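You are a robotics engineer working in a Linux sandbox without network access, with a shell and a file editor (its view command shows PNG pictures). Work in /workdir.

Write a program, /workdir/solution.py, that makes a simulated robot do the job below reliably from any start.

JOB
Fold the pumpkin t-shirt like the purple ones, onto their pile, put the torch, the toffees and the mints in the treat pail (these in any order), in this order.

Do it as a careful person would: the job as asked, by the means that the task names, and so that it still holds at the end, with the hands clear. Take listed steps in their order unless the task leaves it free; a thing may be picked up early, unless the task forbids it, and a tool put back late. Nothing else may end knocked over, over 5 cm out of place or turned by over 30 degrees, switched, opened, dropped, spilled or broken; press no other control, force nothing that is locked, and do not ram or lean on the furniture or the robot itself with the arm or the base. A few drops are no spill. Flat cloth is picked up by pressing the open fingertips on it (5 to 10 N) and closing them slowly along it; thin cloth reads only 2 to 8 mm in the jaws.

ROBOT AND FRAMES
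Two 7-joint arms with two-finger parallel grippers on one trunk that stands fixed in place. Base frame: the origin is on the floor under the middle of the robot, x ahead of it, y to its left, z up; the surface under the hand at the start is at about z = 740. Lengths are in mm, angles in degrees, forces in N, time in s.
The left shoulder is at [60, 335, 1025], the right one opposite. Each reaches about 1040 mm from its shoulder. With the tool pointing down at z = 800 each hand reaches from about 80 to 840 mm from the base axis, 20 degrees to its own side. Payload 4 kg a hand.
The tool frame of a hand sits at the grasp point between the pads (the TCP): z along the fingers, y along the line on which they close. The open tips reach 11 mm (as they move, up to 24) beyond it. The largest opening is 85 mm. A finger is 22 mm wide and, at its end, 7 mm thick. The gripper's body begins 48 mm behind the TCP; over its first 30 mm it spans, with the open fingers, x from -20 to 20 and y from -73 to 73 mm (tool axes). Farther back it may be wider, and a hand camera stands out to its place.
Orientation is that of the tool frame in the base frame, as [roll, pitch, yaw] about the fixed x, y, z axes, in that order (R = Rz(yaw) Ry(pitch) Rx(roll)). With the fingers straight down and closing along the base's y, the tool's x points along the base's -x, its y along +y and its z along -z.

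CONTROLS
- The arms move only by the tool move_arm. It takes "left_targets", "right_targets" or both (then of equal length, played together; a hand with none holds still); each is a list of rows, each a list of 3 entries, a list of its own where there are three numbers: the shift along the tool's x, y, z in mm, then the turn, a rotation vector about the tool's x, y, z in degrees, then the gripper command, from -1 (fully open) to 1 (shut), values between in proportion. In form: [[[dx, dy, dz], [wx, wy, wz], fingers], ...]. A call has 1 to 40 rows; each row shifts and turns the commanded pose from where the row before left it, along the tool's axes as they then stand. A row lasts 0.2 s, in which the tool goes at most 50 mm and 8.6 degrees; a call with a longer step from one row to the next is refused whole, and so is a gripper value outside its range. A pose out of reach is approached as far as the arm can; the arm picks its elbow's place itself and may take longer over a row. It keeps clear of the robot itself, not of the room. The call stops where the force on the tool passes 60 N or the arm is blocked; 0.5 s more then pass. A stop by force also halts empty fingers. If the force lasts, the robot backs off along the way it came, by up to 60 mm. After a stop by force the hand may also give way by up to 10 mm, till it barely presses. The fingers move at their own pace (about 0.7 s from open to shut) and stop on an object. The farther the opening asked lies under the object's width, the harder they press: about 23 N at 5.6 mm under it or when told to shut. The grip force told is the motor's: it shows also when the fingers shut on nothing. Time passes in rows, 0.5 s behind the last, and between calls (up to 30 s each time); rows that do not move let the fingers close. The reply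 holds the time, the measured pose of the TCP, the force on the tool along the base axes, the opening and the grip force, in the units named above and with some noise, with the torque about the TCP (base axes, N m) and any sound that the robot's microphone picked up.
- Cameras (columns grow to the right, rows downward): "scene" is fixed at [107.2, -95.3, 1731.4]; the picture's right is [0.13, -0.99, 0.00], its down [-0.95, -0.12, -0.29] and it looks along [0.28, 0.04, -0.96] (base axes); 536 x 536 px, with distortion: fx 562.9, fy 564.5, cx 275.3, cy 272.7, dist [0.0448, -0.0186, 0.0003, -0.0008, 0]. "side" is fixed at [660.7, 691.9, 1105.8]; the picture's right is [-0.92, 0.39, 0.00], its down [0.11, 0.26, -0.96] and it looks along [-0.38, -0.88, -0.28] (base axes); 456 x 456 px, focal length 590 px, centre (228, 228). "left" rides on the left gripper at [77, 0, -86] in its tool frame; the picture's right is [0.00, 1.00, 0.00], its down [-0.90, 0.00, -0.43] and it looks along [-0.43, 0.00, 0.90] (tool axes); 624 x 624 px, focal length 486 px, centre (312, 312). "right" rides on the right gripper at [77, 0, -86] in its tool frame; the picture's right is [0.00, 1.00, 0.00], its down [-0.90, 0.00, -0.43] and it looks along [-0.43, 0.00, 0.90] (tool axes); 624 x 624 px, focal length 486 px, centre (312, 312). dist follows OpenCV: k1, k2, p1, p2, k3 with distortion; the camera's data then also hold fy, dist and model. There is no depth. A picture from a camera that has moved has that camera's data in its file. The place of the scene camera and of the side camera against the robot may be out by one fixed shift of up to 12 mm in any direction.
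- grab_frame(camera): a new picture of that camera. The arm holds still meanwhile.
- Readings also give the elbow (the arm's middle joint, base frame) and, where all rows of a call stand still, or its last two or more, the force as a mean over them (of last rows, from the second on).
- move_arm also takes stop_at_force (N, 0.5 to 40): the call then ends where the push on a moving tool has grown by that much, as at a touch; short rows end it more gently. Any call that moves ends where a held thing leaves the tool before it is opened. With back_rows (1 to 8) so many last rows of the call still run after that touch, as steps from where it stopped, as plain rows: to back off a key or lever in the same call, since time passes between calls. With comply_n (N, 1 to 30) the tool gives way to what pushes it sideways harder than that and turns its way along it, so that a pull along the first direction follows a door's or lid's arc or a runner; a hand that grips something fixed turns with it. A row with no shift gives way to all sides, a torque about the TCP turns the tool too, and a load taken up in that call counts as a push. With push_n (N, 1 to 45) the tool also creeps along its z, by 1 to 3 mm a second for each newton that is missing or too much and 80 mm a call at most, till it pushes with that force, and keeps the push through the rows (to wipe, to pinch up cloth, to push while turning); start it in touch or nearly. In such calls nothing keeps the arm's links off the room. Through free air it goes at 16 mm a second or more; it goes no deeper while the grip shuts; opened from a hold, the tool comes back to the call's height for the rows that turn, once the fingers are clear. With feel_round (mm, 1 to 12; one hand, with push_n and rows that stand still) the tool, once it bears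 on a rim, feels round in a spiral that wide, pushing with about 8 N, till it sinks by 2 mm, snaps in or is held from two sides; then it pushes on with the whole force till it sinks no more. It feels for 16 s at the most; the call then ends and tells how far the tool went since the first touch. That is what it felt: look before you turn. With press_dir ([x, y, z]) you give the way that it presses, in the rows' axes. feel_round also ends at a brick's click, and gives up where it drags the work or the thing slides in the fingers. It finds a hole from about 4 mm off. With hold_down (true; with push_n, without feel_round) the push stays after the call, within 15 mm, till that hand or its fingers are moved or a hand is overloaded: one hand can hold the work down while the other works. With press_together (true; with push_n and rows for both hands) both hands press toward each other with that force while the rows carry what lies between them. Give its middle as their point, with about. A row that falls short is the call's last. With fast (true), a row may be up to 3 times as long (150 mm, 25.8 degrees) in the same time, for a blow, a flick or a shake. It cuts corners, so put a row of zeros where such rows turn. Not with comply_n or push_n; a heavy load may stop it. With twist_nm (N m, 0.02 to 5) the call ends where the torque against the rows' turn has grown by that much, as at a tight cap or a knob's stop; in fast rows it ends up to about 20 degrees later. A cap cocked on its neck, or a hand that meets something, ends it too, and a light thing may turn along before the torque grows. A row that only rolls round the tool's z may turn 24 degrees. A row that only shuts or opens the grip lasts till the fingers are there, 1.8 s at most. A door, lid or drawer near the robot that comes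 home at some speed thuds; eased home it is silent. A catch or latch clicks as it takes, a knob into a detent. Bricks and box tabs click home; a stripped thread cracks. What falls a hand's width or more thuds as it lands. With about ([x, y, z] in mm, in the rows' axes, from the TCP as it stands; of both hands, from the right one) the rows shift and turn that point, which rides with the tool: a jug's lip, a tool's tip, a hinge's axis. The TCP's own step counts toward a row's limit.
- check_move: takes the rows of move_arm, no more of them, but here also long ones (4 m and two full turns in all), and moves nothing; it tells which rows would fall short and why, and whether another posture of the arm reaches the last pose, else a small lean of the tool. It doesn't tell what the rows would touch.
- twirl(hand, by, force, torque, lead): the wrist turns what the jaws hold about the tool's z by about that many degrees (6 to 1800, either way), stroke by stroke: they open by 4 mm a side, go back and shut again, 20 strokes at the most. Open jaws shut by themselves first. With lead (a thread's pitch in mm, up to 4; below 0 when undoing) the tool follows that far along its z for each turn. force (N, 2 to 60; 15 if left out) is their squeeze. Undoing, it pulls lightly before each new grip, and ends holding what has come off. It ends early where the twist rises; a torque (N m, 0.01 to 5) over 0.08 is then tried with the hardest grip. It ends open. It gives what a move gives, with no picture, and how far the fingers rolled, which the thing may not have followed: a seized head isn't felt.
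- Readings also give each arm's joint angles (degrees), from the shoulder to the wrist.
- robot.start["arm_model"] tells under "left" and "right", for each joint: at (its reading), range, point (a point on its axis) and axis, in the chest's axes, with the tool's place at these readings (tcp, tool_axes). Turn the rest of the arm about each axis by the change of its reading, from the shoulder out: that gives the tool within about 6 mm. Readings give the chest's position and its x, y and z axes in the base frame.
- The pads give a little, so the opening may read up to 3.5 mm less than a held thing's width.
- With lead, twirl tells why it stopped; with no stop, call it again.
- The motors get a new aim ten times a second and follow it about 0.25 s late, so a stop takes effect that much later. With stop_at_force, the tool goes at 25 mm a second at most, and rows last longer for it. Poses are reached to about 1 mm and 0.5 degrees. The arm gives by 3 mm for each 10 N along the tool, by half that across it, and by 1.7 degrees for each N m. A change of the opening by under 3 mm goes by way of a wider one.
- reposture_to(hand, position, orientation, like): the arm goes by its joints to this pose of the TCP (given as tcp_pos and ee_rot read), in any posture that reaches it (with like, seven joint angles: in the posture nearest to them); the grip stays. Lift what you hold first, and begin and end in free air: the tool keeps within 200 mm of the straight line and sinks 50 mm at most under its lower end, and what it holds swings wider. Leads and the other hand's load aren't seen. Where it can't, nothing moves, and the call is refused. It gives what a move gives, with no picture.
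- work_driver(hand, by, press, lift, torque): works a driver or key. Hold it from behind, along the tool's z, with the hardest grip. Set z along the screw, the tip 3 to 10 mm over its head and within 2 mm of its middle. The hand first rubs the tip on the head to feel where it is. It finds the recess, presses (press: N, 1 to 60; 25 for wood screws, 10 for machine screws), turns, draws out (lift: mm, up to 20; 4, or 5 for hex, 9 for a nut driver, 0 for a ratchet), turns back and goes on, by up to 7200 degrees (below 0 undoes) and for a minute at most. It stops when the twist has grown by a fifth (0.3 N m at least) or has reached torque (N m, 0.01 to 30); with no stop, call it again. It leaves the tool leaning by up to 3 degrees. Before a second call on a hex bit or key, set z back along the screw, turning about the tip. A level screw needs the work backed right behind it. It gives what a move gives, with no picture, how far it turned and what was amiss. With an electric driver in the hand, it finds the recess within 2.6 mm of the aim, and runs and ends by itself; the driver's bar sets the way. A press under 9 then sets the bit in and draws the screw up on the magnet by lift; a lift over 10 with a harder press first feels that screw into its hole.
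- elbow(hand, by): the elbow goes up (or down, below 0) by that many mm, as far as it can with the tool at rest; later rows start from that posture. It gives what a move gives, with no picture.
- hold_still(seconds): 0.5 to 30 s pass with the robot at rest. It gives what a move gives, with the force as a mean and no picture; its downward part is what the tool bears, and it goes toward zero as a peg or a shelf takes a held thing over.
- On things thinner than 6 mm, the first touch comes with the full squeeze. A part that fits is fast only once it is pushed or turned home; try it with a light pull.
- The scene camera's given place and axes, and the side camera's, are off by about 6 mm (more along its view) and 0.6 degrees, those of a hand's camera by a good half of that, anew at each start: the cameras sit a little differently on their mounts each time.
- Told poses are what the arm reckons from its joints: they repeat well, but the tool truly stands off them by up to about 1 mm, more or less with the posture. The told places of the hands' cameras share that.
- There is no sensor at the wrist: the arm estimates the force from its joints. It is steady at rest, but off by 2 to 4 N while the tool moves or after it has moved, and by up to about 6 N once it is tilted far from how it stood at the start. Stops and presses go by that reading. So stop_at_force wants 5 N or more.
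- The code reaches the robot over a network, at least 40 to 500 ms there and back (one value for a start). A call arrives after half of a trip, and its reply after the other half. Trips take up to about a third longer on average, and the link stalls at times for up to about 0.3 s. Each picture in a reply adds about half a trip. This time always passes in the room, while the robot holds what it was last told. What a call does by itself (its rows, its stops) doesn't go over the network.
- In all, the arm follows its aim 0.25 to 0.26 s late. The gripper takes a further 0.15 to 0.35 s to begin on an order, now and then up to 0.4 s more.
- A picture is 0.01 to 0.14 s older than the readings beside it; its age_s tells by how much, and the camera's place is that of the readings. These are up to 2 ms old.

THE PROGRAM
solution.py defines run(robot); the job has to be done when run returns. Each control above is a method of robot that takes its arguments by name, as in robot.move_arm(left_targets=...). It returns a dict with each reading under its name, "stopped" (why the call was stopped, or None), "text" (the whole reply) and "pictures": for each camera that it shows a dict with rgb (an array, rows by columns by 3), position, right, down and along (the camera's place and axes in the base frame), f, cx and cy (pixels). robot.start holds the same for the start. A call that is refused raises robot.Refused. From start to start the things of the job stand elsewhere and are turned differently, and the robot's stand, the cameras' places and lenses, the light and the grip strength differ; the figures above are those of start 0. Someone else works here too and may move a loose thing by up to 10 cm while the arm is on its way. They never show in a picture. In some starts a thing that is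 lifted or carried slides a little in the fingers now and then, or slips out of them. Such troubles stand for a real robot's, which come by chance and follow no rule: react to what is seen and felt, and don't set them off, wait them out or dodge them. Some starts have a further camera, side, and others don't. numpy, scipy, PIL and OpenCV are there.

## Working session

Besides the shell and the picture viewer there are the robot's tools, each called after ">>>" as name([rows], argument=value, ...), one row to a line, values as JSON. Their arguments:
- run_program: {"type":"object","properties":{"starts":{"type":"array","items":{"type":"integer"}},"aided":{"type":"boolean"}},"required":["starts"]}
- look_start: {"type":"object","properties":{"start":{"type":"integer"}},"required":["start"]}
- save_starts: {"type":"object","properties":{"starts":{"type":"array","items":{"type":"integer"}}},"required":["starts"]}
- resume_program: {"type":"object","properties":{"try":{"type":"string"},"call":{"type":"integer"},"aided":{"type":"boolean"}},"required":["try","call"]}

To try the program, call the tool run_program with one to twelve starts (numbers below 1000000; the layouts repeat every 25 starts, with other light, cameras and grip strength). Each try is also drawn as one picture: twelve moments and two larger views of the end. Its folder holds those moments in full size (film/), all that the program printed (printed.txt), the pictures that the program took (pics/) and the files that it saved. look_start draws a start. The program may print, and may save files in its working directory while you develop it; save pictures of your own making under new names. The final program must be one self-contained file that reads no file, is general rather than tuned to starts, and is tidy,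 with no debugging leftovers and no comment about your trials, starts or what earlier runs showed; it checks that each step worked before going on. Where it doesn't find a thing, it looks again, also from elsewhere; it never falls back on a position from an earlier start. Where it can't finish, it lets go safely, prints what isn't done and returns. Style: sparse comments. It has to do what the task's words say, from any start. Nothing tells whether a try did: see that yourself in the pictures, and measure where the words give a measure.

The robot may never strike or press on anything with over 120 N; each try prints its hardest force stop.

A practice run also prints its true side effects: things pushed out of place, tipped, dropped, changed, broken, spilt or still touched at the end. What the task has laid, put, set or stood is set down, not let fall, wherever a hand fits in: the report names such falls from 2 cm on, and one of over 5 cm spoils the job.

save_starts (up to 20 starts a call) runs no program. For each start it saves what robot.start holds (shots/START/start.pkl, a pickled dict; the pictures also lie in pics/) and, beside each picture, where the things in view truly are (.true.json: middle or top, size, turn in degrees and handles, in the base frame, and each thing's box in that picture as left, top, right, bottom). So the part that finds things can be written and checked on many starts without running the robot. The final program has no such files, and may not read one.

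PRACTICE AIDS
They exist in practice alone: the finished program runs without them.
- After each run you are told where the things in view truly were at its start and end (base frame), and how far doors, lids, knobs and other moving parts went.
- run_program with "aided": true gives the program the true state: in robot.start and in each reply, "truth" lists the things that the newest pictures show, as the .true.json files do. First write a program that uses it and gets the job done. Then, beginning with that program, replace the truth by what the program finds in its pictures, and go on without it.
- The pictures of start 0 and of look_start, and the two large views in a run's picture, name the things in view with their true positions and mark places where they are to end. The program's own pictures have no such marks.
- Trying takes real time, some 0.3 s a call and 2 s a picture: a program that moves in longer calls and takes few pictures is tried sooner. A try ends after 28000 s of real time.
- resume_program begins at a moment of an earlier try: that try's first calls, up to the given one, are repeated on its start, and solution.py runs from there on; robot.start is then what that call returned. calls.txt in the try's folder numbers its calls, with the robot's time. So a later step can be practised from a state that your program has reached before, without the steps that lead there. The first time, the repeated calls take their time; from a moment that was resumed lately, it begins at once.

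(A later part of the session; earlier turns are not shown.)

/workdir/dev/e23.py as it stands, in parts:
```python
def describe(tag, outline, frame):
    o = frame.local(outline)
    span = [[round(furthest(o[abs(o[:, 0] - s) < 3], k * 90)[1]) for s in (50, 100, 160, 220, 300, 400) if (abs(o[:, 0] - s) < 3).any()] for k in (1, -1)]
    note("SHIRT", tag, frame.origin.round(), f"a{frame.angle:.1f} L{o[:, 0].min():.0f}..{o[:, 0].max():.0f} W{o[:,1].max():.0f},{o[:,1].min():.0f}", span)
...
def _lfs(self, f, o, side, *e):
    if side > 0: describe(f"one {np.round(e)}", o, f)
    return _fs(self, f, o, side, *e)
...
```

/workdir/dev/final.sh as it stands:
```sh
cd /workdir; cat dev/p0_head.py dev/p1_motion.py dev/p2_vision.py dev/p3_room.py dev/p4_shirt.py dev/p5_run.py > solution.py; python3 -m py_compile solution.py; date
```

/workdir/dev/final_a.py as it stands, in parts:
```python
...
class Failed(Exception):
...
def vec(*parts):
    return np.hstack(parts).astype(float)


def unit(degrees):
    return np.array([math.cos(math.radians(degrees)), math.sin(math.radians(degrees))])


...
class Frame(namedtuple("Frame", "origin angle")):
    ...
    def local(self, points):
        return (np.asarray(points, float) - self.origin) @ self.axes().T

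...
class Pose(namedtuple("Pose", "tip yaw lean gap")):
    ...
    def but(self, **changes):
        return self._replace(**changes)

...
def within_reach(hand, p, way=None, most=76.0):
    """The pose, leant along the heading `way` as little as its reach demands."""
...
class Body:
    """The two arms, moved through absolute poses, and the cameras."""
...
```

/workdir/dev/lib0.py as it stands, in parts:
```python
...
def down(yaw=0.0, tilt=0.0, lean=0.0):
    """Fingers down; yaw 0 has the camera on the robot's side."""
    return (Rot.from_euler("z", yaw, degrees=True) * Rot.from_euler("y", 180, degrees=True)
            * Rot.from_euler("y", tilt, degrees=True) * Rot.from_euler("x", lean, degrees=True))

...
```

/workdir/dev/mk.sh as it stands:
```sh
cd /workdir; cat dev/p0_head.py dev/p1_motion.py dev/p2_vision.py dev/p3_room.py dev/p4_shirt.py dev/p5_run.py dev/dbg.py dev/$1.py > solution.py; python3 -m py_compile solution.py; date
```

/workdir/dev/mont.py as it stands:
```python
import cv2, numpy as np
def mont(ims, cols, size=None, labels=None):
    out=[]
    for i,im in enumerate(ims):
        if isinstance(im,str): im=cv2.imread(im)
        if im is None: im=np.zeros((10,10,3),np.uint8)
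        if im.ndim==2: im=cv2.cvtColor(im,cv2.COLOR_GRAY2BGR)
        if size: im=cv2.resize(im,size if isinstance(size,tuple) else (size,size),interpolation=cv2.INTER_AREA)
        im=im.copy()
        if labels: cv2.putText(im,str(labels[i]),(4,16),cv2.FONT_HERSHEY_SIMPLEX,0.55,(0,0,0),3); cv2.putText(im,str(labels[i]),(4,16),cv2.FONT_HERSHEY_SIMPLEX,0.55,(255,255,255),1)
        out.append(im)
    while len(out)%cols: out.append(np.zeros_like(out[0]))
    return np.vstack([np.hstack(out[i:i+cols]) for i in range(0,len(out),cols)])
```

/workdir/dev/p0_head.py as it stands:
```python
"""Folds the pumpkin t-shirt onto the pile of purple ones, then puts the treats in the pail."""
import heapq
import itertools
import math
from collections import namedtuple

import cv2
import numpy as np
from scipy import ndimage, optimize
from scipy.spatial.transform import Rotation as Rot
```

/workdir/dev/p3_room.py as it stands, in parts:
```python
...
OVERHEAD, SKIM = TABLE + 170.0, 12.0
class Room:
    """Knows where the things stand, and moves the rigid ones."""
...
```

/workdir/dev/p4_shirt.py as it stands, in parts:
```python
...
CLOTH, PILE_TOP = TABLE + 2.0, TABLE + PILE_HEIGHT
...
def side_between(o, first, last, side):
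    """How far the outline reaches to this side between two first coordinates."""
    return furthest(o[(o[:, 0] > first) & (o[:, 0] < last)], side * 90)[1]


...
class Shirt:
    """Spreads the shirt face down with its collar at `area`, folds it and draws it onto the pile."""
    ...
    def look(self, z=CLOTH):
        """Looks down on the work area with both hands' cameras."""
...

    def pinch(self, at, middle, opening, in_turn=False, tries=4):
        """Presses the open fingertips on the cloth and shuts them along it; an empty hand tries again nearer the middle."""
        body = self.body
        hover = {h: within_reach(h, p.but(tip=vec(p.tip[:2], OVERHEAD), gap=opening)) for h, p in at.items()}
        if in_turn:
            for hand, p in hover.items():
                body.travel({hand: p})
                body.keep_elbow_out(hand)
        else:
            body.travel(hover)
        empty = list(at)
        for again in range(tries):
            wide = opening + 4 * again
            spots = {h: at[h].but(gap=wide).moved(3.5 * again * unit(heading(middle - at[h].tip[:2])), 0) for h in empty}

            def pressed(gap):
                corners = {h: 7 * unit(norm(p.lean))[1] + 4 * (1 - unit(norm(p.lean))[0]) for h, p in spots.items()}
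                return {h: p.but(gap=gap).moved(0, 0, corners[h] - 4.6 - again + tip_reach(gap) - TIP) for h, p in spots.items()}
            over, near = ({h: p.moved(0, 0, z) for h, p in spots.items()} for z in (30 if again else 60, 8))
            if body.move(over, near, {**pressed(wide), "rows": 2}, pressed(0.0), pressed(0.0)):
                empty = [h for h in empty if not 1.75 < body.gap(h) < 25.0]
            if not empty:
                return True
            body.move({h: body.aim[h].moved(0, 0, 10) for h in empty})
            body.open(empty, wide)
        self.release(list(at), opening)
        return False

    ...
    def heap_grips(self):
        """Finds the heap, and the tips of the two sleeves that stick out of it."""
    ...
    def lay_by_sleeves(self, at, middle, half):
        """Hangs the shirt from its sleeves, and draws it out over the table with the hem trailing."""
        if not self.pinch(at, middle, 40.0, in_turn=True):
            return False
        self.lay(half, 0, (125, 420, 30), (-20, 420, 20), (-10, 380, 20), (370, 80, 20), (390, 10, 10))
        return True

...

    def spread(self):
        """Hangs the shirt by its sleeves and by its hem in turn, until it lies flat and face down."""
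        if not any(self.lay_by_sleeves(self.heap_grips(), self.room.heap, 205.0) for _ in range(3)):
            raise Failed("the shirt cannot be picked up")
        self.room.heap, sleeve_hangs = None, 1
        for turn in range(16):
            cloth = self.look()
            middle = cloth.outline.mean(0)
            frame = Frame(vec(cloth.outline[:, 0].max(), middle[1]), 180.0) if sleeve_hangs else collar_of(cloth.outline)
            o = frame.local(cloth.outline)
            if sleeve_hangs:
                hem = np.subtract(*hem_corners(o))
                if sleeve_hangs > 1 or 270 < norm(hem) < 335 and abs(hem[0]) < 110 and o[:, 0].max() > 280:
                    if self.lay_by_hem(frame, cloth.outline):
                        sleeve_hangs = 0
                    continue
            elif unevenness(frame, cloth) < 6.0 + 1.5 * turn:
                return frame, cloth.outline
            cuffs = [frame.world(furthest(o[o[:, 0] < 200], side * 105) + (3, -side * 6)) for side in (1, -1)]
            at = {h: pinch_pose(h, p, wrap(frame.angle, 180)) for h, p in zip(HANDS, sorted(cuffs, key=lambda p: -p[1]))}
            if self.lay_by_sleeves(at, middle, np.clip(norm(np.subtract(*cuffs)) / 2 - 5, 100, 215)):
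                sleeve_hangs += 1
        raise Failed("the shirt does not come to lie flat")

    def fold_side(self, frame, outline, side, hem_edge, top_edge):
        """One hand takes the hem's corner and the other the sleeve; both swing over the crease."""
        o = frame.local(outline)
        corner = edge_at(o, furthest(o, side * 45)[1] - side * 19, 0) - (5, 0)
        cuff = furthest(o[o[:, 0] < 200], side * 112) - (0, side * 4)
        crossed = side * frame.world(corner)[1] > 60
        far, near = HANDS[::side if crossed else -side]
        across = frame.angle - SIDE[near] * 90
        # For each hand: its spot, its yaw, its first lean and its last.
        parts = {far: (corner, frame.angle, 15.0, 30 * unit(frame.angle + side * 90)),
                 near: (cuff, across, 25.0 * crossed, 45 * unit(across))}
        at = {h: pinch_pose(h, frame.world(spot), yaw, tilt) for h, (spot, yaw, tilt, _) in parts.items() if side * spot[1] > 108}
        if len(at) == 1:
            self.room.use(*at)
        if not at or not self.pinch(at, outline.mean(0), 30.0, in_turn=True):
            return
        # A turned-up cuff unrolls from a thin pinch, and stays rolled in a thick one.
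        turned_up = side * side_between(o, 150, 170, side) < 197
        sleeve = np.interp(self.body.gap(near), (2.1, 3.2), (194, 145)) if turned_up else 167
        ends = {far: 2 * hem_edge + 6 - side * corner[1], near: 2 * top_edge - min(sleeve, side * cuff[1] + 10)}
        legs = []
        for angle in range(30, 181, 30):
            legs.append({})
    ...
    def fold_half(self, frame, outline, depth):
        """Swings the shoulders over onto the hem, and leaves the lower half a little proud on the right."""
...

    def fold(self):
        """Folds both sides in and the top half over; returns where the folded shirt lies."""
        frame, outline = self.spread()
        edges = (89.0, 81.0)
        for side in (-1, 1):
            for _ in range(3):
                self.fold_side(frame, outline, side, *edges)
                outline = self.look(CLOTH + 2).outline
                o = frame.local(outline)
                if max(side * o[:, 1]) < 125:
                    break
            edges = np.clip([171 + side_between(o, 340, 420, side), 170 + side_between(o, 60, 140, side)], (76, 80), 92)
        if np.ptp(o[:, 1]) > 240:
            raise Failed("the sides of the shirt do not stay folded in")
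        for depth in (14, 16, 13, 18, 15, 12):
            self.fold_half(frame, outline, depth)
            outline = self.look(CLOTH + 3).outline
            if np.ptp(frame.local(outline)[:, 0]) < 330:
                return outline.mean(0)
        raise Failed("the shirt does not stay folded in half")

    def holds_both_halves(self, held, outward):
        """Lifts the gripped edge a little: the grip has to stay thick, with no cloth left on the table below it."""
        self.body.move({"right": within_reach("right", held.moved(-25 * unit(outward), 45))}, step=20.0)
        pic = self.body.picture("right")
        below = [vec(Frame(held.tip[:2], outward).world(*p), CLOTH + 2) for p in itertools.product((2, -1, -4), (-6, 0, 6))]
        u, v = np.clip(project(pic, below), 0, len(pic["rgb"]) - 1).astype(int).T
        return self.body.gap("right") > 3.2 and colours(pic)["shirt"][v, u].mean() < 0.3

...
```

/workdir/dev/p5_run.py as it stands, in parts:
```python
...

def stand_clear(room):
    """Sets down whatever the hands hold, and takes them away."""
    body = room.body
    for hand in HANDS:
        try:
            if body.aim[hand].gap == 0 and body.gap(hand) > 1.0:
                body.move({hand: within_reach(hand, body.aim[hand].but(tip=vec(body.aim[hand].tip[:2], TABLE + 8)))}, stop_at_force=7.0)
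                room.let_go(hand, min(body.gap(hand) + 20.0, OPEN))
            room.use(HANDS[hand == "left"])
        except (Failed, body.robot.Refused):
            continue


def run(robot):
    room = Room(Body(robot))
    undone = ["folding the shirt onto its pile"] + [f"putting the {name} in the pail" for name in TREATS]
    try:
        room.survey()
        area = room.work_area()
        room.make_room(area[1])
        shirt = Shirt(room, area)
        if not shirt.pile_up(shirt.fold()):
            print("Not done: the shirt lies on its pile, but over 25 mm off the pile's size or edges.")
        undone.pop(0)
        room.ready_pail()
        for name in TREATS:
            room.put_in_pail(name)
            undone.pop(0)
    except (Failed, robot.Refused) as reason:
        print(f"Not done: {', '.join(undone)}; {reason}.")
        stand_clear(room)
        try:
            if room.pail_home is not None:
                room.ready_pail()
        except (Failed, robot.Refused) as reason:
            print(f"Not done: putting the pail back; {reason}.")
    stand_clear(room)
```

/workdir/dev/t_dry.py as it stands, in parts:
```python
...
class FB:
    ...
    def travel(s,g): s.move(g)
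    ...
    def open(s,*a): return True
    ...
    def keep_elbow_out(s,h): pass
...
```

```bash
cd /workdir; cp dev/p4_shirt.py dev/old_p4g.py; cp dev/p5_run.py dev/old_p5g.py; python3 - <<'E'
p='dev/p4_shirt.py'; s=open(p).read()
def rep(a,b):
    global s
    assert s.count(a)==1,a
    s=s.replace(a,b)
rep('''    def pinch(self, at, middle, opening, in_turn=False, tries=4):
        """Presses the open fingertips on the cloth and shuts them along it; an empty hand tries again nearer the middle."""
        body = self.body
        hover = {h: within_reach(h, p.but(tip=vec(p.tip[:2], OVERHEAD), gap=opening)) for h, p in at.items()}
        if in_turn:
            for hand, p in hover.items():
                body.travel({hand: p})
                body.keep_elbow_out(hand)
        else:
            body.travel(hover)
        empty = list(at)
''','''    def approach(self, at, opening, in_turn=False, crossing=None):
        """Brings the hands over their spots, a crossing one from its own side; says whether they got there."""
        hover = {h: within_reach(h, p.but(tip=vec(p.tip[:2] - 70 * (h == crossing) * unit(p.yaw), OVERHEAD), gap=opening))
                 for h, p in at.items()}
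        try:
            if not in_turn:
                self.body.travel(hover)
            for hand in hover if in_turn else ():
                self.body.travel({hand: hover[hand]})
                self.body.keep_elbow_out(hand)
        except Failed:
            return False
        return True

    def pinch(self, at, middle, opening, tries=4, **how):
        """Presses the open fingertips on the cloth and shuts them along it; an empty hand tries again nearer the middle."""
        if not self.approach(at, opening, **how):
            return False
        body, empty = self.body, list(at)
''')
rep('''    def spread(self):
        """Hangs the shirt by its sleeves and by its hem in turn, until it lies flat and face down."""
        if not any(self.lay_by_sleeves(self.heap_grips(), self.room.heap, 205.0) for _ in range(3)):
            raise Failed("the shirt cannot be picked up")
        self.room.heap, sleeve_hangs = None, 1
        for turn''','''    def spread(self, sleeve_hangs):
        """Hangs the shirt by its sleeves and by its hem in turn, until it lies flat and face down."""
        for turn''')
rep("def fold_side(self, frame, outline, side, hem_edge, top_edge):","def fold_side(self, frame, outline, side, lean_across, hem_edge, top_edge):")
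rep("near: (cuff, across, 25.0 * crossed, 45 * unit(across))}","near: (cuff, across, lean_across * crossed, 45 * unit(across))}")
rep("if not at or not self.pinch(at, outline.mean(0), 30.0, in_turn=True):","if not at or not self.pinch(at, outline.mean(0), 30.0, in_turn=True, crossing=near if crossed else None):")
a=s.index("    def fold(self):"); b=s.index("    def holds_both_halves")
s=s[:a]+'''    def fold_sides(self, frame, outline):
        """Folds the right side in, and then the left one so that the width comes right."""
        edges = (89.0, 81.0)
        for side in (-1, 1):
            for lean_across in (25.0, 32.0, 40.0):
                self.fold_side(frame, outline, side, lean_across, *edges)
                outline = self.look(CLOTH + 2).outline
                o = frame.local(outline)
                if max(side * o[:, 1]) < 125:
                    break
            else:
                break
            edges = np.clip([171 + side_between(o, 340, 420, side), 170 + side_between(o, 60, 140, side)], (76, 80), 92)
        return outline

    def fold(self):
        """Folds both sides in and the top half over, or spreads the shirt anew; returns where the folded shirt lies."""
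        if not any(self.lay_by_sleeves(self.heap_grips(), self.room.heap, 205.0) for _ in range(3)):
            raise Failed("the shirt cannot be picked up")
        self.room.heap = None
        for again in range(3):
            frame, outline = self.spread(sleeve_hangs=0 if again else 1)
            outline = self.fold_sides(frame, outline)
            if not 145 < np.ptp(frame.local(outline)[:, 1]) < 210 + 15 * again:
                continue
            for depth in (14, 16, 13, 18, 15, 12):
                self.fold_half(frame, outline, depth)
                outline = self.look(CLOTH + 3).outline
                if np.ptp(frame.local(outline)[:, 0]) < 330:
                    return outline.mean(0)
        raise Failed("the shirt does not stay folded")

'''+s[b:]
open(p,'w').write(s)
p='dev/p5_run.py'; s=open(p).read()
a=s.index('        print(f"Not done: {\', \'.join(undone)}'); b=s.rindex("    stand_clear(room)")
s=s[:a]+'''        if room.pail_home is not None:
            undone.append("putting the pail back")
        print(f"Not done: {', '.join(undone)}; {reason}.")
'''+s[b:]
open(p,'w').write(s)
E
tail -26 dev/p5_run.py; python3 dev/t_dry.py | cut -c1-60; cat dev/dbg.py
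sed -i 's/if side > 0: describe(f"one {np.round(e)}", o, f)/describe(f"one {side} {np.round(e)}", o, f)/' dev/e23.py
cp dev/e23.py dev/e24.py; cat >> dev/e24.py <<'E'
def run(robot):
    room = Room(Body(robot)); sh = Shirt(room, (427.0, 0.0))
    frame = Frame(vec(460.9, 9.8), -2.4)
    outline = sh.look(CLOTH + 2).outline
    o = frame.local(outline)
    edges = np.clip([171 + side_between(o, 340, 420, -1), 170 + side_between(o, 60, 140, -1)], (76, 80), 92)
    sh.fold_side(frame, outline, 1, 25.0, *edges)
    outline = sh.look(CLOTH + 2).outline
    describe("strip", outline, frame)
    frame, outline = sh.spread(0)
    describe("again", outline, frame)
E
sh dev/mk.sh e24
```

```text
                room.let_go(hand, min(body.gap(hand) + 20.0, OPEN))
            room.use(HANDS[hand == "left"])
        except (Failed, body.robot.Refused):
            continue


def run(robot):
    room = Room(Body(robot))
    undone = ["folding the shirt onto its pile"] + [f"putting the {name} in the pail" for name in TREATS]
    try:
        room.survey()
        area = room.work_area()
        room.make_room(area[1])
        shirt = Shirt(room, area)
        if not shirt.pile_up(shirt.fold()):
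            print("Not done: the shirt lies on its pile, but over 25 mm off the pile's size or edges.")
        undone.pop(0)
        room.ready_pail()
        for name in TREATS:
            room.put_in_pail(name)
            undone.pop(0)
    except (Failed, robot.Refused) as reason:
        if room.pail_home is not None:
            undone.append("putting the pail back")
        print(f"Not done: {', '.join(undone)}; {reason}.")
    stand_clear(room)
325 0 (555, -585) ok 0 0 45.0 Pose(tip=array([ 649., -585., 
327 150 (555, -235) ok 0 0 45.0 Pose(tip=array([ 649., -235.
427 -155 (655, -835) ok 0 1 45.0 Pose(tip=array([ 657., -912
427 0 (655, -535) ok 0 0 48.44202385568573 Pose(tip=array([ 
325 -105 (455, -735) ok 0 0 45.0 Pose(tip=array([ 549., -735
427 -75 (655, -735) ok 0 1 52.45194970582292 Pose(tip=array(
325 0 (455, -835) ok 0 0 45.0 Pose(tip=array([ 549., -835., 
import time, pickle, os, re
_LOG = open("log.txt", "w")
def note(*a):
    print(*a, file=_LOG, flush=True)
np.set_printoptions(suppress=True, precision=1, linewidth=220)
START = int(re.search(r"start(\d+)", os.getcwd()).group(1)) if re.search(r"start(\d+)", os.getcwd()) else -1
_T0 = time.time(); _N = [0]
def _wrap_robot(robot):
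    class R:
        Refused = robot.Refused
        start = robot.start
        calls = 0
        def __getattr__(self, k):
            def call(**kw):
                R.calls += 1
                try:
                    r = getattr(robot, k)(**kw)
                except robot.Refused as e:
                    note("  REFUSED", k, str(e)[:200]); raise
                if k == "grab_frame": R.truth = r.get("truth")
                return r
            return call
    return R()
def _who():
    import sys
    f, names = sys._getframe(2), []
    while f and len(names) < 3:
        if f.f_code.co_name[0] not in "_<" and f.f_code.co_name != "run": names.append(f.f_code.co_name)
        f = f.f_back
    return "<".join(names)
def log(b, tag, hands):
    s = b.state
    out = []
    for h in hands:
        m = b.measured(h, b.aim[h])
        out.append(f"{h[0]}:{np.round(m.tip).astype(int).tolist()} y{m.yaw:.0f} l{np.round(m.lean).astype(int).tolist()} F{s[h+'_wrist_force']} g{s[h+'_finger_gap']} j{np.round(s[h+'_joint angles']).astype(int).tolist()}".replace(", ", ","))
    extra = [l for l in s["text"].split("\n") if "out of reach" in l or "stopped" in l or "sound" in l or "clear" in l or "meet" in l]
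    note(f"#{b.robot.calls} [{s['clock']:.1f} {time.time()-_T0:.0f}s] {tag}", *out, *["!! " + e[:200] for e in extra], "STOP " + str(s["stopped"])[:150] if s["stopped"] else "")
_init = Body.__init__
def _linit(self, robot): _init(self, _wrap_robot(robot))
Body.__init__ = _linit
_picture = Body.picture
def _saved(self, camera):
    p = _picture(self, camera)
    _N[0] += 1
    with open(f"v{_N[0]:03d}_{camera}.pkl", "wb") as f:
        pickle.dump({"pic": p, "s": {"truth": self.robot.truth}, "who": _who()}, f)
    note(f"#{self.robot.calls} pic {_N[0]} {camera} {_who()}")
    return p
Body.picture = _saved
_move = Body.move
def _logged(self, *a, **k):
    r = _move(self, *a, **k)
    log(self, _who() + ("" if r else " SHORT"), [h for h in HANDS if any(h in leg for leg in a)])
    return r
Body.move = _logged
_settle = Body.settle
def _lsettle(self, hand, p):
    _settle(self, hand, p)
    log(self, "settle<" + _who(), [hand])
Body.settle = _lsettle
_find = find
def find(pic, name):
    t = _find(pic, name)
    if t and _who().startswith(("locate", "still", "xx")): note("   find", name, t.place, round(t.turn), [s is t.shape for s in SHAPES[name]].index(True), t.trust)
    return t

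_rim = rim_in
def rim_in(pic, guess):
    r = _rim(pic, guess); note("   rim", guess, r); return r
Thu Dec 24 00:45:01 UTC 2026
```

>>> resume_program(try="031_start2152", call=118, aided=true)

```text
start 2152: the program ran to its end; ended at 517 s after 99 calls; force stops 0; side effects: none; picture: runs/032_start2152/film.png
truly, at the start (base frame, mm): pumpkin t-shirt middle [625.0, -214.0, 775.0], its own corners (two of the hem, then the upper outer ends) [[585.0, -238.0, 743.0], [626.0, -228.0, 741.0], [696.0, -263.0, 741.0], [567.0, -128.0, 741.0]], the middle of its top edge [669.0, -180.0, 746.0], 21% lying open; torch middle [572.0, 39.0, 782.0], turned 42.0 degrees; treat pail top [717.0, 56.0, 744.0], turned -118.0 degrees; toffees middle [543.0, 297.0, 755.0], turned -171.0 degrees; mints middle [639.0, 216.0, 752.0], turned -67.0 degrees; treat pail middle [717.0, 56.0, 790.0], turned -118.0 degrees
truly, at the end (base frame, mm): pumpkin t-shirt middle [664.0, -4.0, 744.0], its own corners (two of the hem, then the upper outer ends) [[852.0, 162.0, 749.0], [858.0, -158.0, 759.0], [558.0, -190.0, 741.0], [551.0, 234.0, 746.0]], the middle of its top edge [463.0, -7.0, 742.0], 95% lying open; torch middle [481.0, 432.0, 782.0], turned 40.0 degrees; treat pail top [716.0, 372.0, 744.0], turned -123.0 degrees; toffees middle [454.0, 353.0, 755.0], turned -148.0 degrees; mints middle [571.0, 399.0, 752.0], turned -68.0 degrees; treat pail middle [716.0, 372.0, 790.0], turned -123.0 degrees
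```

```bash
cd /workdir; head -16 runs/032_start2152/log.txt | cut -c1-260; grep SHIRT runs/032_start2152/log.txt | cut -c1-200; python3 dev/cl.py 032 300 all "list(range(0,14))" 1; python3 - <<'E'
import cv2,numpy as np
im=cv2.imread('/workdir/viz/m.png'); w=im.shape[1]//300; cells=[im[:,i*300:(i+1)*300] for i in range(w)]
while len(cells)%5: cells.append(np.zeros_like(cells[0]))
cv2.imwrite('/workdir/viz/m.png',np.vstack([np.hstack(cells[i:i+5]) for i in range(0,len(cells),5)]))
E
```

```text
#1 [265.2 696s] travel<look l:[647,209,1087] y-90 l[0,-25] F[-1.4,0.9,-1.7] g85.1 j[-20,53,-73,38,30,100,65] r:[647,-208,1088] y90 l[0,26] F[0.4,-0.1,0.5] g85.1 j[-20,51,-66,40,23,97,67] 
#2 pic 1 left look
#3 pic 2 right look
SHIRT one 1 [25. 79. 82.] [461.  10.] a-2.4 L4..456 W236,-93 [[128, 218, 217, 156, 152, 152], [-82, -84, -89, -92, -92, -88]]
#4 [270.6 703s] travel<approach<pinch l:[917,112,910] y-3 l[37,-3] F[0.4,0.3,-0.5] g30.0 j[9,67,-37,33,52,52,-32] 
#5 [273.6 707s] travel<approach<pinch r:[584,166,909] y88 l[1,25] F[-0.7,1.3,1.5] g29.7 j[16,60,-54,53,31,64,35] 
#6 [282.0 745s] pinch<fold_side l:[918,111,746] y-2 l[33,-1] F[1.4,-0.6,3.9] g2.3 j[10,81,-40,29,60,48,-35] r:[591,235,747] y88 l[1,25] F[0.7,-0.6,7.9] g4.0 j[24,76,-50,46,36,52,35] 
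#7 [285.5 773s] fold_side l:[913,34,757] y-3 l[51,12] F[1.6,-0.2,0.1] g2.3 j[26,81,-19,36,82,45,-73] r:[579,1,759] y87 l[2,45] F[0.4,0.3,2.2] g4.0 j[-22,77,-64,90,36,28,55] 
#8 [287.6 792s] open<release<fold_side l:[913,35,757] y-3 l[51,12] F[1.1,-0.5,-1.0] g28.4 j[26,81,-19,36,82,45,-73] r:[579,1,758] y88 l[2,45] F[-1.5,0.9,2.2] g27.7 j[-22,77,-64,90,36,28,55] 
#9 [289.3 802s] release<fold_side l:[894,29,852] y-3 l[51,12] F[1.5,-0.3,-0.2] g28.4 j[25,71,-22,43,79,50,-70] r:[578,-17,855] y88 l[2,45] F[-0.3,0.1,1.1] g28.1 j[-26,68,-70,90,31,36,53] 
#10 [290.7 804s] rise<look l:[894,30,909] y-2 l[51,12] F[2.0,-0.1,-1.0] g28.4 j[25,67,-24,41,76,53,-64] r:[578,-17,910] y88 l[2,45] F[0.3,0.8,0.5] g28.1 j[-26,64,-74,88,29,42,51] 
#11 [294.6 808s] travel<look l:[647,209,1087] y-90 l[0,-26] F[-2.1,-0.6,-1.0] g84.8 j[-20,54,-77,39,33,99,64] r:[647,-207,1087] y90 l[0,26] F[-0.5,0.6,1.5] g85.1 j[-20,53,-72,39,28,99,65] 
#12 pic 3 left look
#13 pic 4 right look
SHIRT strip [461.  10.] a-2.4 L6..461 W89,-93 [[75, 84, 84, 86, 89, 82], [-81, -83, -88, -92, -90, -85]]
#14 [297.4 814s] travel<look<spread l:[648,209,1087] y-90 l[0,-25] F[-1.6,-0.1,-0.9] g84.8 j[-20,54,-76,39,33,100,64] r:[646,-208,1087] y90 l[0,25] F[-0.6,0.3,1.6] g85.1 j[-20,53,-72,39,28,99,65] 
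SHIRT one 1 [25. 79. 82.] [461.  10.] a-2.4 L4..456 W236,-93 [[128, 218, 217, 156, 152, 152], [-82, -84, -89, -92, -92, -88]]
SHIRT strip [461.  10.] a-2.4 L6..461 W89,-93 [[75, 84, 84, 86, 89, 82], [-81, -83, -88, -92, -90, -85]]
SHIRT u322.6 A74 [468.  11.] a-2.3 L-2..456 W87,-94 [[75, 82, 81, 84, 85, 78], [-82, -86, -89, -93, -92, -86]]
SHIRT u17.9 A137 [456.   1.] a-0.5 L-2..431 W194,-203 [[143, 185, 191, 157, 160, 161], [-161, -199, -201, -163, -163, -161]]
SHIRT u13.7 A138 [455.  -3.] a-0.3 L-3..433 W206,-205 [[129, 205, 197, 157, 156, 153], [-164, -205, -197, -163, -165, -164]]
SHIRT u6.6 A145 [454.  -7.] a1.0 L-3..434 W244,-214 [[148, 236, 220, 162, 161, 158], [-162, -208, -209, -163, -165, -166]]
SHIRT again [454.  -7.] a1.0 L-3..434 W244,-214 [[148, 236, 220, 162, 161, 158], [-162, -208, -209, -163, -165, -166]]
```

View /workdir/viz/m.png

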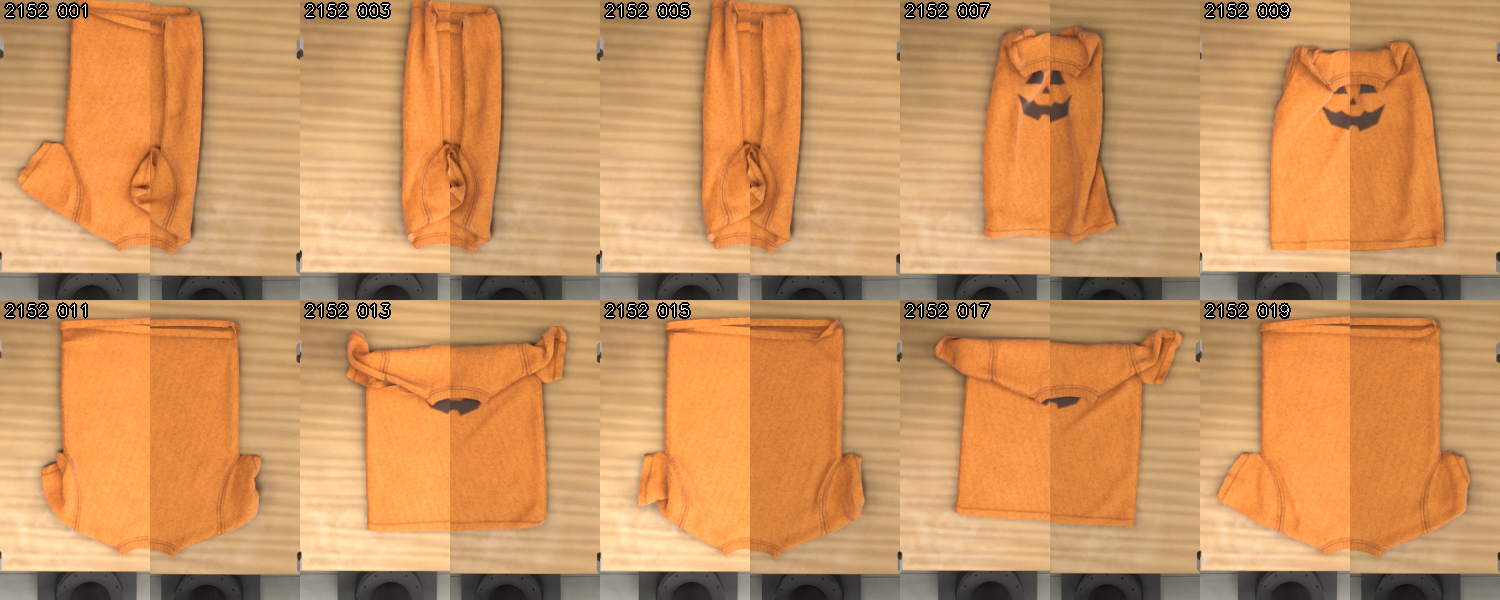

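```bash
cd /workdir; sh dev/final.sh; cp solution.py dev/final_b.py; grep -cE 'pickle|note\(|truth' solution.py; diff dev/final_a.py solution.py | head -150
```

```text
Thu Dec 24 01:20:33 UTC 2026
0
1014c1014,1028
<     def pinch(self, at, middle, opening, in_turn=False, tries=4):
---
>     def approach(self, at, opening, in_turn=False, crossing=None):
>         """Brings the hands over their spots, a crossing one from its own side; says whether they got there."""
>         hover = {h: within_reach(h, p.but(tip=vec(p.tip[:2] - 70 * (h == crossing) * unit(p.yaw), OVERHEAD), gap=opening))
>                  for h, p in at.items()}
>         try:
>             if not in_turn:
>                 self.body.travel(hover)
>             for hand in hover if in_turn else ():
>                 self.body.travel({hand: hover[hand]})
>                 self.body.keep_elbow_out(hand)
>         except Failed:
>             return False
>         return True
> 
>     def pinch(self, at, middle, opening, tries=4, **how):
1016,1024c1030,1032
<         body = self.body
<         hover = {h: within_reach(h, p.but(tip=vec(p.tip[:2], OVERHEAD), gap=opening)) for h, p in at.items()}
<         if in_turn:
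<             for hand, p in hover.items():
<                 body.travel({hand: p})
<                 body.keep_elbow_out(hand)
<         else:
<             body.travel(hover)
<         empty = list(at)
---
>         if not self.approach(at, opening, **how):
>             return False
>         body, empty = self.body, list(at)
1096c1104
<     def spread(self):
---
>     def spread(self, sleeve_hangs):
1098,1100d1105
<         if not any(self.lay_by_sleeves(self.heap_grips(), self.room.heap, 205.0) for _ in range(3)):
<             raise Failed("the shirt cannot be picked up")
<         self.room.heap, sleeve_hangs = None, 1
1120c1125
<     def fold_side(self, frame, outline, side, hem_edge, top_edge):
---
>     def fold_side(self, frame, outline, side, lean_across, hem_edge, top_edge):
1130c1135
<                  near: (cuff, across, 25.0 * crossed, 45 * unit(across))}
---
>                  near: (cuff, across, lean_across * crossed, 45 * unit(across))}
1134c1139
<         if not at or not self.pinch(at, outline.mean(0), 30.0, in_turn=True):
---
>         if not at or not self.pinch(at, outline.mean(0), 30.0, in_turn=True, crossing=near if crossed else None):
1176,1178c1181,1182
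<     def fold(self):
<         """Folds both sides in and the top half over; returns where the folded shirt lies."""
<         frame, outline = self.spread()
---
>     def fold_sides(self, frame, outline):
>         """Folds the right side in, and then the left one so that the width comes right."""
1181,1182c1185,1186
<             for _ in range(3):
<                 self.fold_side(frame, outline, side, *edges)
---
>             for lean_across in (25.0, 32.0, 40.0):
>                 self.fold_side(frame, outline, side, lean_across, *edges)
1186a1191,1192
>             else:
>                 break
1188,1195c1194,1211
<         if np.ptp(o[:, 1]) > 240:
<             raise Failed("the sides of the shirt do not stay folded in")
<         for depth in (14, 16, 13, 18, 15, 12):
<             self.fold_half(frame, outline, depth)
<             outline = self.look(CLOTH + 3).outline
<             if np.ptp(frame.local(outline)[:, 0]) < 330:
<                 return outline.mean(0)
<         raise Failed("the shirt does not stay folded in half")
---
>         return outline
> 
>     def fold(self):
>         """Folds both sides in and the top half over, or spreads the shirt anew; returns where the folded shirt lies."""
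>         if not any(self.lay_by_sleeves(self.heap_grips(), self.room.heap, 205.0) for _ in range(3)):
>             raise Failed("the shirt cannot be picked up")
>         self.room.heap = None
>         for again in range(3):
>             frame, outline = self.spread(sleeve_hangs=0 if again else 1)
>             outline = self.fold_sides(frame, outline)
>             if not 145 < np.ptp(frame.local(outline)[:, 1]) < 210 + 15 * again:
>                 continue
>             for depth in (14, 16, 13, 18, 15, 12):
>                 self.fold_half(frame, outline, depth)
>                 outline = self.look(CLOTH + 3).outline
>                 if np.ptp(frame.local(outline)[:, 0]) < 330:
>                     return outline.mean(0)
>         raise Failed("the shirt does not stay folded")
1315a1332,1333
>         if room.pail_home is not None:
>             undone.append("putting the pail back")
1317,1322d1334
<         stand_clear(room)
<         try:
<             if room.pail_home is not None:
<                 room.ready_pail()
<         except (Failed, robot.Refused) as reason:
<             print(f"Not done: putting the pail back; {reason}.")
```

>>> run_program(starts=[2176,2177,2178,2180,2182,2184,2186,2188,2190,2192,2194,2195], aided=false)

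```text
start 2176: the program ran to its end; ended at 448 s after 240 calls; force stops 0; side effects: none; picture: runs/033_start2176/film.png
truly, at the start (base frame, mm): pumpkin t-shirt middle [569.0, -141.0, 775.0], its own corners (two of the hem, then the upper outer ends) [[525.0, -155.0, 743.0], [566.0, -154.0, 741.0], [628.0, -203.0, 741.0], [530.0, -44.0, 741.0]], the middle of its top edge [618.0, -117.0, 747.0], 21% lying open; torch middle [417.0, 285.0, 782.0], turned -63.0 degrees; treat pail top [701.0, 123.0, 744.0], turned -81.0 degrees; toffees middle [424.0, -3.0, 755.0], turned 31.0 degrees; mints middle [440.0, 135.0, 752.0], turned 91.0 degrees; treat pail middle [701.0, 123.0, 790.0], turned -81.0 degrees
truly, at the end (base frame, mm): pumpkin t-shirt middle [537.0, -586.0, 796.0], its own corners (two of the hem, then the upper outer ends) [[625.0, -563.0, 790.0], [627.0, -599.0, 793.0], [520.0, -601.0, 788.0], [574.0, -542.0, 791.0]], the middle of its top edge [649.0, -596.0, 784.0], 26% lying open; torch middle [672.0, 149.0, 786.0], turned -68.0 degrees; treat pail top [702.0, 130.0, 744.0], turned -85.0 degrees; toffees middle [718.0, 156.0, 759.0], turned 57.0 degrees; mints middle [701.0, 102.0, 756.0], turned 87.0 degrees; folded t-shirt middle [556.0, -592.0, 771.0], turned -87.0 degrees

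start 2177: the program ran to its end; ended at 520 s after 285 calls; force stops 0; side effects: none; picture: runs/033_start2177/film.png
truly, at the start (base frame, mm): pumpkin t-shirt middle [625.0, -214.0, 775.0], its own corners (two of the hem, then the upper outer ends) [[586.0, -237.0, 743.0], [626.0, -227.0, 741.0], [696.0, -262.0, 741.0], [567.0, -128.0, 741.0]], the middle of its top edge [669.0, -180.0, 746.0], 21% lying open; torch middle [572.0, 39.0, 782.0], turned 42.0 degrees; treat pail top [716.0, 56.0, 744.0], turned -118.0 degrees; toffees middle [543.0, 297.0, 755.0], turned -171.0 degrees; mints middle [639.0, 216.0, 752.0], turned -67.0 degrees; treat pail middle [716.0, 56.0, 790.0], turned -118.0 degrees
truly, at the end (base frame, mm): pumpkin t-shirt middle [640.0, -631.0, 796.0], its own corners (two of the hem, then the upper outer ends) [[720.0, -535.0, 799.0], [707.0, -678.0, 789.0], [661.0, -614.0, 791.0], [605.0, -537.0, 784.0]], the middle of its top edge [757.0, -633.0, 783.0], 27% lying open; torch middle [685.0, 84.0, 786.0], turned 38.0 degrees; treat pail top [714.0, 63.0, 744.0], turned -116.0 degrees; toffees middle [732.0, 86.0, 759.0], turned -134.0 degrees; mints middle [709.0, 36.0, 756.0], turned -98.0 degrees

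start 2178: the program ran to its end; ended at 485 s after 225 calls; force stops 0; side effects: none; picture: runs/033_start2178/film.png
truly, at the start (base frame, mm): pumpkin t-shirt middle [605.0, 165.0, 775.0], its own corners (two of the hem, then the upper outer ends) [[561.0, 153.0, 743.0], [602.0, 152.0, 741.0], [661.0, 100.0, 741.0], [571.0, 264.0, 741.0]], the middle of its top edge [656.0, 187.0, 746.0], 21% lying open; torch middle [495.0, 284.0, 782.0], turned 105.0 degrees; treat pail top [700.0, 426.0, 744.0], turned -107.0 degrees; toffees middle [436.0, 688.0, 755.0], turned 118.0 degrees; mints middle [516.0, 381.0, 752.0], turned -92.0 degrees; treat pail middle [700.0, 426.0, 790.0], turned -107.0 degrees; folded t-shirt middle [555.0, -235.0, 771.0], turned -89.0 degrees
truly, at the end (base frame, mm): pumpkin t-shirt middle [545.0, -232.0, 796.0], its own corners (two of the hem, then the upper outer ends) [[644.0, -219.0, 787.0], [638.0, -261.0, 799.0], [539.0, -228.0, 786.0], [549.0, -153.0, 796.0]], the middle of its top edge [648.0, -246.0, 797.0], 25% lying open; torch middle [659.0, 427.0, 786.0], turned 105.0 degrees; treat pail top [695.0, 429.0, 744.0], turned -115.0 degrees; toffees middle [702.0, 456.0, 759.0], turned 158.0 degrees; mints middle [707.0, 404.0, 770.0], turned 112.0 degrees

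start 2180: the program ran to its end; ended at 561 s after 272 calls; force stops 0; side effects: none; picture: runs/033_start2180/film.png
truly, at the start (base frame, mm): pumpkin t-shirt middle [728.0, -419.0, 775.0], its own corners (two of the hem, then the upper outer ends) [[684.0, -433.0, 743.0], [725.0, -432.0, 741.0], [786.0, -481.0, 741.0], [689.0, -322.0, 741.0]], the middle of its top edge [777.0, -395.0, 746.0], 21% lying open; torch middle [489.0, -287.0, 782.0], turned -123.0 degrees; treat pail top [694.0, -152.0, 744.0], turned -92.0 degrees; toffees middle [541.0, 82.0, 755.0], turned -176.0 degrees; mints middle [504.0, -146.0, 752.0], turned 150.0 degrees
truly, at the end (base frame, mm): pumpkin t-shirt middle [628.0, -834.0, 795.0], its own corners (two of the hem, then the upper outer ends) [[707.0, -827.0, 788.0], [704.0, -857.0, 790.0], [650.0, -804.0, 796.0], [657.0, -852.0, 790.0]], the middle of its top edge [747.0, -842.0, 783.0], 26% lying open; torch middle [653.0, -150.0, 786.0], turned -161.0 degrees; toffees middle [690.0, -120.0, 759.0], turned 170.0 degrees; mints middle [708.0, -170.0, 769.0], turned 124.0 degrees

start 2182: the program ran to its end; ended at 870 s after 294 calls; force stops 2, the hardest at 60 N; side effects: none; picture: runs/033_start2182/film.png
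truly, at the start (base frame, mm): pumpkin t-shirt middle [547.0, -256.0, 775.0], its own corners (two of the hem, then the upper outer ends) [[503.0, -244.0, 743.0], [538.0, -265.0, 741.0], [563.0, -340.0, 741.0], [566.0, -153.0, 741.0]], the middle of its top edge [602.0, -262.0, 746.0], 20% lying open; torch middle [328.0, 178.0, 782.0], turned 152.0 degrees; treat pail top [628.0, 197.0, 744.0], turned -98.0 degrees; toffees middle [431.0, 145.0, 755.0], turned 169.0 degrees; mints middle [520.0, 10.0, 752.0], turned 24.0 degrees; treat pail middle [628.0, 197.0, 790.0], turned -98.0 degrees
truly, at the end (base frame, mm): pumpkin t-shirt middle [489.0, -582.0, 796.0], its own corners (two of the hem, then the upper outer ends) [[588.0, -538.0, 807.0], [596.0, -609.0, 792.0], [517.0, -554.0, 786.0], [443.0, -540.0, 803.0]], the middle of its top edge [570.0, -549.0, 796.0], 26% lying open; torch middle [435.0, 314.0, 782.0], turned 150.0 degrees; treat pail top [641.0, 315.0, 744.0], turned -111.0 degrees; toffees middle [480.0, 394.0, 755.0], turned 161.0 degrees; mints middle [772.0, 320.0, 752.0], turned 29.0 degrees; folded t-shirt middle [505.0, -589.0, 771.0], turned -88.0 degrees; folded t-shirt middle [515.0, -581.0, 750.0], turned -91.0 degrees
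Not done: putting the toffees in the pail, putting the mints in the pail, putting the torch in the pail, putting the pail back; the pail cannot be moved.

start 2184: the program ran to its end; ended at 470 s after 213 calls; force stops 0; side effects: none; picture: runs/033_start2184/film.png
truly, at the start (base frame, mm): pumpkin t-shirt middle [607.0, -246.0, 775.0], its own corners (two of the hem, then the upper outer ends) [[563.0, -259.0, 743.0], [604.0, -259.0, 741.0], [664.0, -309.0, 741.0], [570.0, -148.0, 741.0]], the middle of its top edge [657.0, -223.0, 746.0], 20% lying open; torch middle [438.0, 146.0, 782.0], turned -3.0 degrees; treat pail top [689.0, 166.0, 744.0], turned -126.0 degrees; toffees middle [471.0, 284.0, 755.0], turned 118.0 degrees; mints middle [474.0, -47.0, 752.0], turned -127.0 degrees; treat pail middle [689.0, 166.0, 790.0], turned -126.0 degrees
truly, at the end (base frame, mm): pumpkin t-shirt middle [592.0, -577.0, 795.0], its own corners (two of the hem, then the upper outer ends) [[681.0, -556.0, 786.0], [670.0, -607.0, 794.0], [622.0, -530.0, 804.0], [601.0, -509.0, 791.0]], the middle of its top edge [704.0, -566.0, 783.0], 25% lying open; torch middle [658.0, 187.0, 786.0], turned -16.0 degrees; treat pail top [689.0, 169.0, 744.0], turned -126.0 degrees; toffees middle [703.0, 194.0, 759.0], turned 157.0 degrees; mints middle [689.0, 141.0, 756.0], turned -90.0 degrees

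start 2186: the program ran to its end; ended at 504 s after 243 calls; force stops 0; side effects: none; picture: runs/033_start2186/film.png
truly, at the start (base frame, mm): pumpkin t-shirt middle [474.0, -386.0, 775.0], its own corners (two of the hem, then the upper outer ends) [[428.0, -389.0, 743.0], [469.0, -398.0, 741.0], [516.0, -461.0, 741.0], [460.0, -283.0, 741.0]], the middle of its top edge [528.0, -375.0, 747.0], 21% lying open; torch middle [362.0, 15.0, 782.0], turned -15.0 degrees; treat pail top [441.0, -157.0, 744.0], turned 89.0 degrees; toffees middle [521.0, -9.0, 755.0], turned 25.0 degrees; mints middle [280.0, -99.0, 752.0], turned 177.0 degrees; treat pail middle [441.0, -157.0, 790.0], turned 89.0 degrees
truly, at the end (base frame, mm): pumpkin t-shirt middle [443.0, -734.0, 796.0], its own corners (two of the hem, then the upper outer ends) [[522.0, -725.0, 796.0], [533.0, -761.0, 789.0], [496.0, -706.0, 809.0], [417.0, -650.0, 790.0]], the middle of its top edge [556.0, -742.0, 783.0], 25% lying open; torch middle [427.0, -119.0, 786.0], turned -60.0 degrees; treat pail top [442.0, -154.0, 744.0], turned 95.0 degrees; toffees middle [470.0, -142.0, 759.0], turned 55.0 degrees; mints middle [425.0, -176.0, 756.0], turned 54.0 degrees; folded t-shirt middle [456.0, -746.0, 771.0], turned -87.0 degrees; folded t-shirt middle [465.0, -732.0, 750.0], turned -91.0 degrees

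start 2188: the program ran to its end; ended at 438 s after 204 calls; force stops 0; side effects: none; picture: runs/033_start2188/film.png
truly, at the start (base frame, mm): pumpkin t-shirt middle [490.0, -111.0, 775.0], its own corners (two of the hem, then the upper outer ends) [[444.0, -105.0, 743.0], [482.0, -122.0, 741.0], [517.0, -192.0, 741.0], [496.0, -7.0, 741.0]], the middle of its top edge [545.0, -110.0, 746.0], 21% lying open; torch middle [410.0, 369.0, 782.0], turned 76.0 degrees; treat pail top [687.0, 108.0, 744.0], turned -66.0 degrees; toffees middle [530.0, 188.0, 755.0], turned 92.0 degrees; mints middle [479.0, 263.0, 752.0], turned 111.0 degrees; treat pail middle [687.0, 108.0, 790.0], turned -66.0 degrees
truly, at the end (base frame, mm): pumpkin t-shirt middle [490.0, -534.0, 796.0], its own corners (two of the hem, then the upper outer ends) [[573.0, -500.0, 786.0], [564.0, -570.0, 788.0], [507.0, -496.0, 803.0], [520.0, -528.0, 789.0]], the middle of its top edge [603.0, -526.0, 783.0], 26% lying open; torch middle [663.0, 134.0, 786.0], turned 56.0 degrees; treat pail top [692.0, 113.0, 744.0], turned -59.0 degrees; toffees middle [711.0, 138.0, 759.0], turned 137.0 degrees; mints middle [692.0, 86.0, 756.0], turned 86.0 degrees; folded t-shirt middle [505.0, -542.0, 771.0], turned -87.0 degrees

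start 2190: the program ran to its end; ended at 572 s after 242 calls; force stops 0; side effects: none; picture: runs/033_start2190/film.png
truly, at the start (base frame, mm): pumpkin t-shirt middle [447.0, -162.0, 775.0], its own corners (two of the hem, then the upper outer ends) [[403.0, -174.0, 743.0], [444.0, -175.0, 741.0], [503.0, -227.0, 741.0], [413.0, -63.0, 741.0]], the middle of its top edge [498.0, -140.0, 746.0], 21% lying open; torch middle [426.0, 267.0, 782.0], turned 34.0 degrees; treat pail top [590.0, 124.0, 744.0], turned -88.0 degrees; toffees middle [259.0, 266.0, 755.0], turned 4.0 degrees; mints middle [405.0, 182.0, 752.0], turned 35.0 degrees; treat pail middle [590.0, 124.0, 790.0], turned -88.0 degrees
truly, at the end (base frame, mm): pumpkin t-shirt middle [439.0, -534.0, 795.0], its own corners (two of the hem, then the upper outer ends) [[515.0, -504.0, 791.0], [518.0, -562.0, 790.0], [435.0, -578.0, 791.0], [438.0, -473.0, 791.0]], the middle of its top edge [552.0, -553.0, 783.0], 26% lying open; torch middle [567.0, 156.0, 786.0], turned 12.0 degrees; treat pail top [595.0, 132.0, 744.0], turned -85.0 degrees; toffees middle [611.0, 158.0, 759.0], turned -26.0 degrees; mints middle [594.0, 106.0, 756.0], turned -95.0 degrees; folded t-shirt middle [456.0, -540.0, 771.0], turned -87.0 degrees

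start 2192: the program ran to its end; ended at 513 s after 244 calls; force stops 0; side effects: none; picture: runs/033_start2192/film.png
truly, at the start (base frame, mm): pumpkin t-shirt middle [483.0, -316.0, 775.0], its own corners (two of the hem, then the upper outer ends) [[439.0, -302.0, 743.0], [474.0, -325.0, 741.0], [495.0, -401.0, 741.0], [508.0, -215.0, 741.0]], the middle of its top edge [538.0, -325.0, 747.0], 20% lying open; torch middle [334.0, 109.0, 782.0], turned 77.0 degrees; treat pail top [516.0, 137.0, 744.0], turned 168.0 degrees; toffees middle [328.0, -103.0, 755.0], turned 131.0 degrees; mints middle [294.0, 229.0, 752.0], turned 103.0 degrees; treat pail middle [516.0, 137.0, 790.0], turned 168.0 degrees
truly, at the end (base frame, mm): pumpkin t-shirt middle [447.0, -631.0, 796.0], its own corners (two of the hem, then the upper outer ends) [[539.0, -634.0, 789.0], [539.0, -663.0, 791.0], [409.0, -636.0, 795.0], [504.0, -606.0, 791.0]], the middle of its top edge [555.0, -655.0, 788.0], 25% lying open; torch middle [489.0, 165.0, 786.0], turned 54.0 degrees; treat pail top [517.0, 143.0, 744.0], turned 170.0 degrees; toffees middle [536.0, 167.0, 759.0], turned 169.0 degrees; mints middle [514.0, 115.0, 756.0], turned 82.0 degrees; folded t-shirt middle [455.0, -636.0, 771.0], turned -89.0 degrees; folded t-shirt middle [465.0, -631.0, 750.0], turned -91.0 degrees

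start 2194: the program ran to its end; ended at 539 s after 260 calls; force stops 0; side effects: none; picture: runs/033_start2194/film.png
truly, at the start (base frame, mm): pumpkin t-shirt middle [481.0, -249.0, 775.0], its own corners (two of the hem, then the upper outer ends) [[437.0, -235.0, 743.0], [472.0, -258.0, 741.0], [494.0, -333.0, 741.0], [504.0, -147.0, 741.0]], the middle of its top edge [536.0, -257.0, 746.0], 21% lying open; torch middle [398.0, 120.0, 782.0], turned -162.0 degrees; treat pail top [563.0, 83.0, 744.0], turned -77.0 degrees; toffees middle [401.0, -13.0, 755.0], turned 36.0 degrees; mints middle [504.0, 219.0, 752.0], turned 142.0 degrees; treat pail middle [563.0, 83.0, 790.0], turned -77.0 degrees
truly, at the end (base frame, mm): pumpkin t-shirt middle [492.0, -636.0, 797.0], its own corners (two of the hem, then the upper outer ends) [[576.0, -639.0, 797.0], [577.0, -658.0, 791.0], [532.0, -640.0, 792.0], [490.0, -581.0, 791.0]], the middle of its top edge [604.0, -649.0, 783.0], 24% lying open; torch middle [536.0, 110.0, 786.0], turned 178.0 degrees; treat pail top [563.0, 87.0, 744.0], turned -76.0 degrees; toffees middle [583.0, 112.0, 759.0], turned 85.0 degrees; mints middle [557.0, 60.0, 756.0], turned 78.0 degrees; folded t-shirt middle [505.0, -635.0, 771.0], turned -89.0 degrees; folded t-shirt middle [515.0, -631.0, 750.0], turned -91.0 degrees

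start 2195: the program ran to its end; ended at 346 s after 176 calls; force stops 0; side effects: none; picture: runs/033_start2195/film.png
truly, at the start (base frame, mm): pumpkin t-shirt middle [486.0, -110.0, 775.0], its own corners (two of the hem, then the upper outer ends) [[442.0, -121.0, 743.0], [483.0, -123.0, 741.0], [541.0, -176.0, 741.0], [454.0, -11.0, 741.0]], the middle of its top edge [537.0, -89.0, 746.0], 20% lying open; torch middle [511.0, 321.0, 782.0], turned 6.0 degrees; treat pail top [701.0, 324.0, 744.0], turned -126.0 degrees; toffees middle [376.0, 207.0, 755.0], turned -98.0 degrees; mints middle [481.0, 400.0, 752.0], turned 78.0 degrees; treat pail middle [701.0, 324.0, 790.0], turned -126.0 degrees
truly, at the end (base frame, mm): pumpkin t-shirt middle [492.0, -435.0, 796.0], its own corners (two of the hem, then the upper outer ends) [[579.0, -402.0, 804.0], [569.0, -458.0, 796.0], [489.0, -419.0, 805.0], [496.0, -433.0, 787.0]], the middle of its top edge [601.0, -458.0, 785.0], 25% lying open; torch middle [666.0, 334.0, 786.0], turned 12.0 degrees; treat pail top [701.0, 323.0, 744.0], turned -126.0 degrees; toffees middle [709.0, 351.0, 759.0], turned -18.0 degrees; mints middle [707.0, 296.0, 756.0], turned 104.0 degrees
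```

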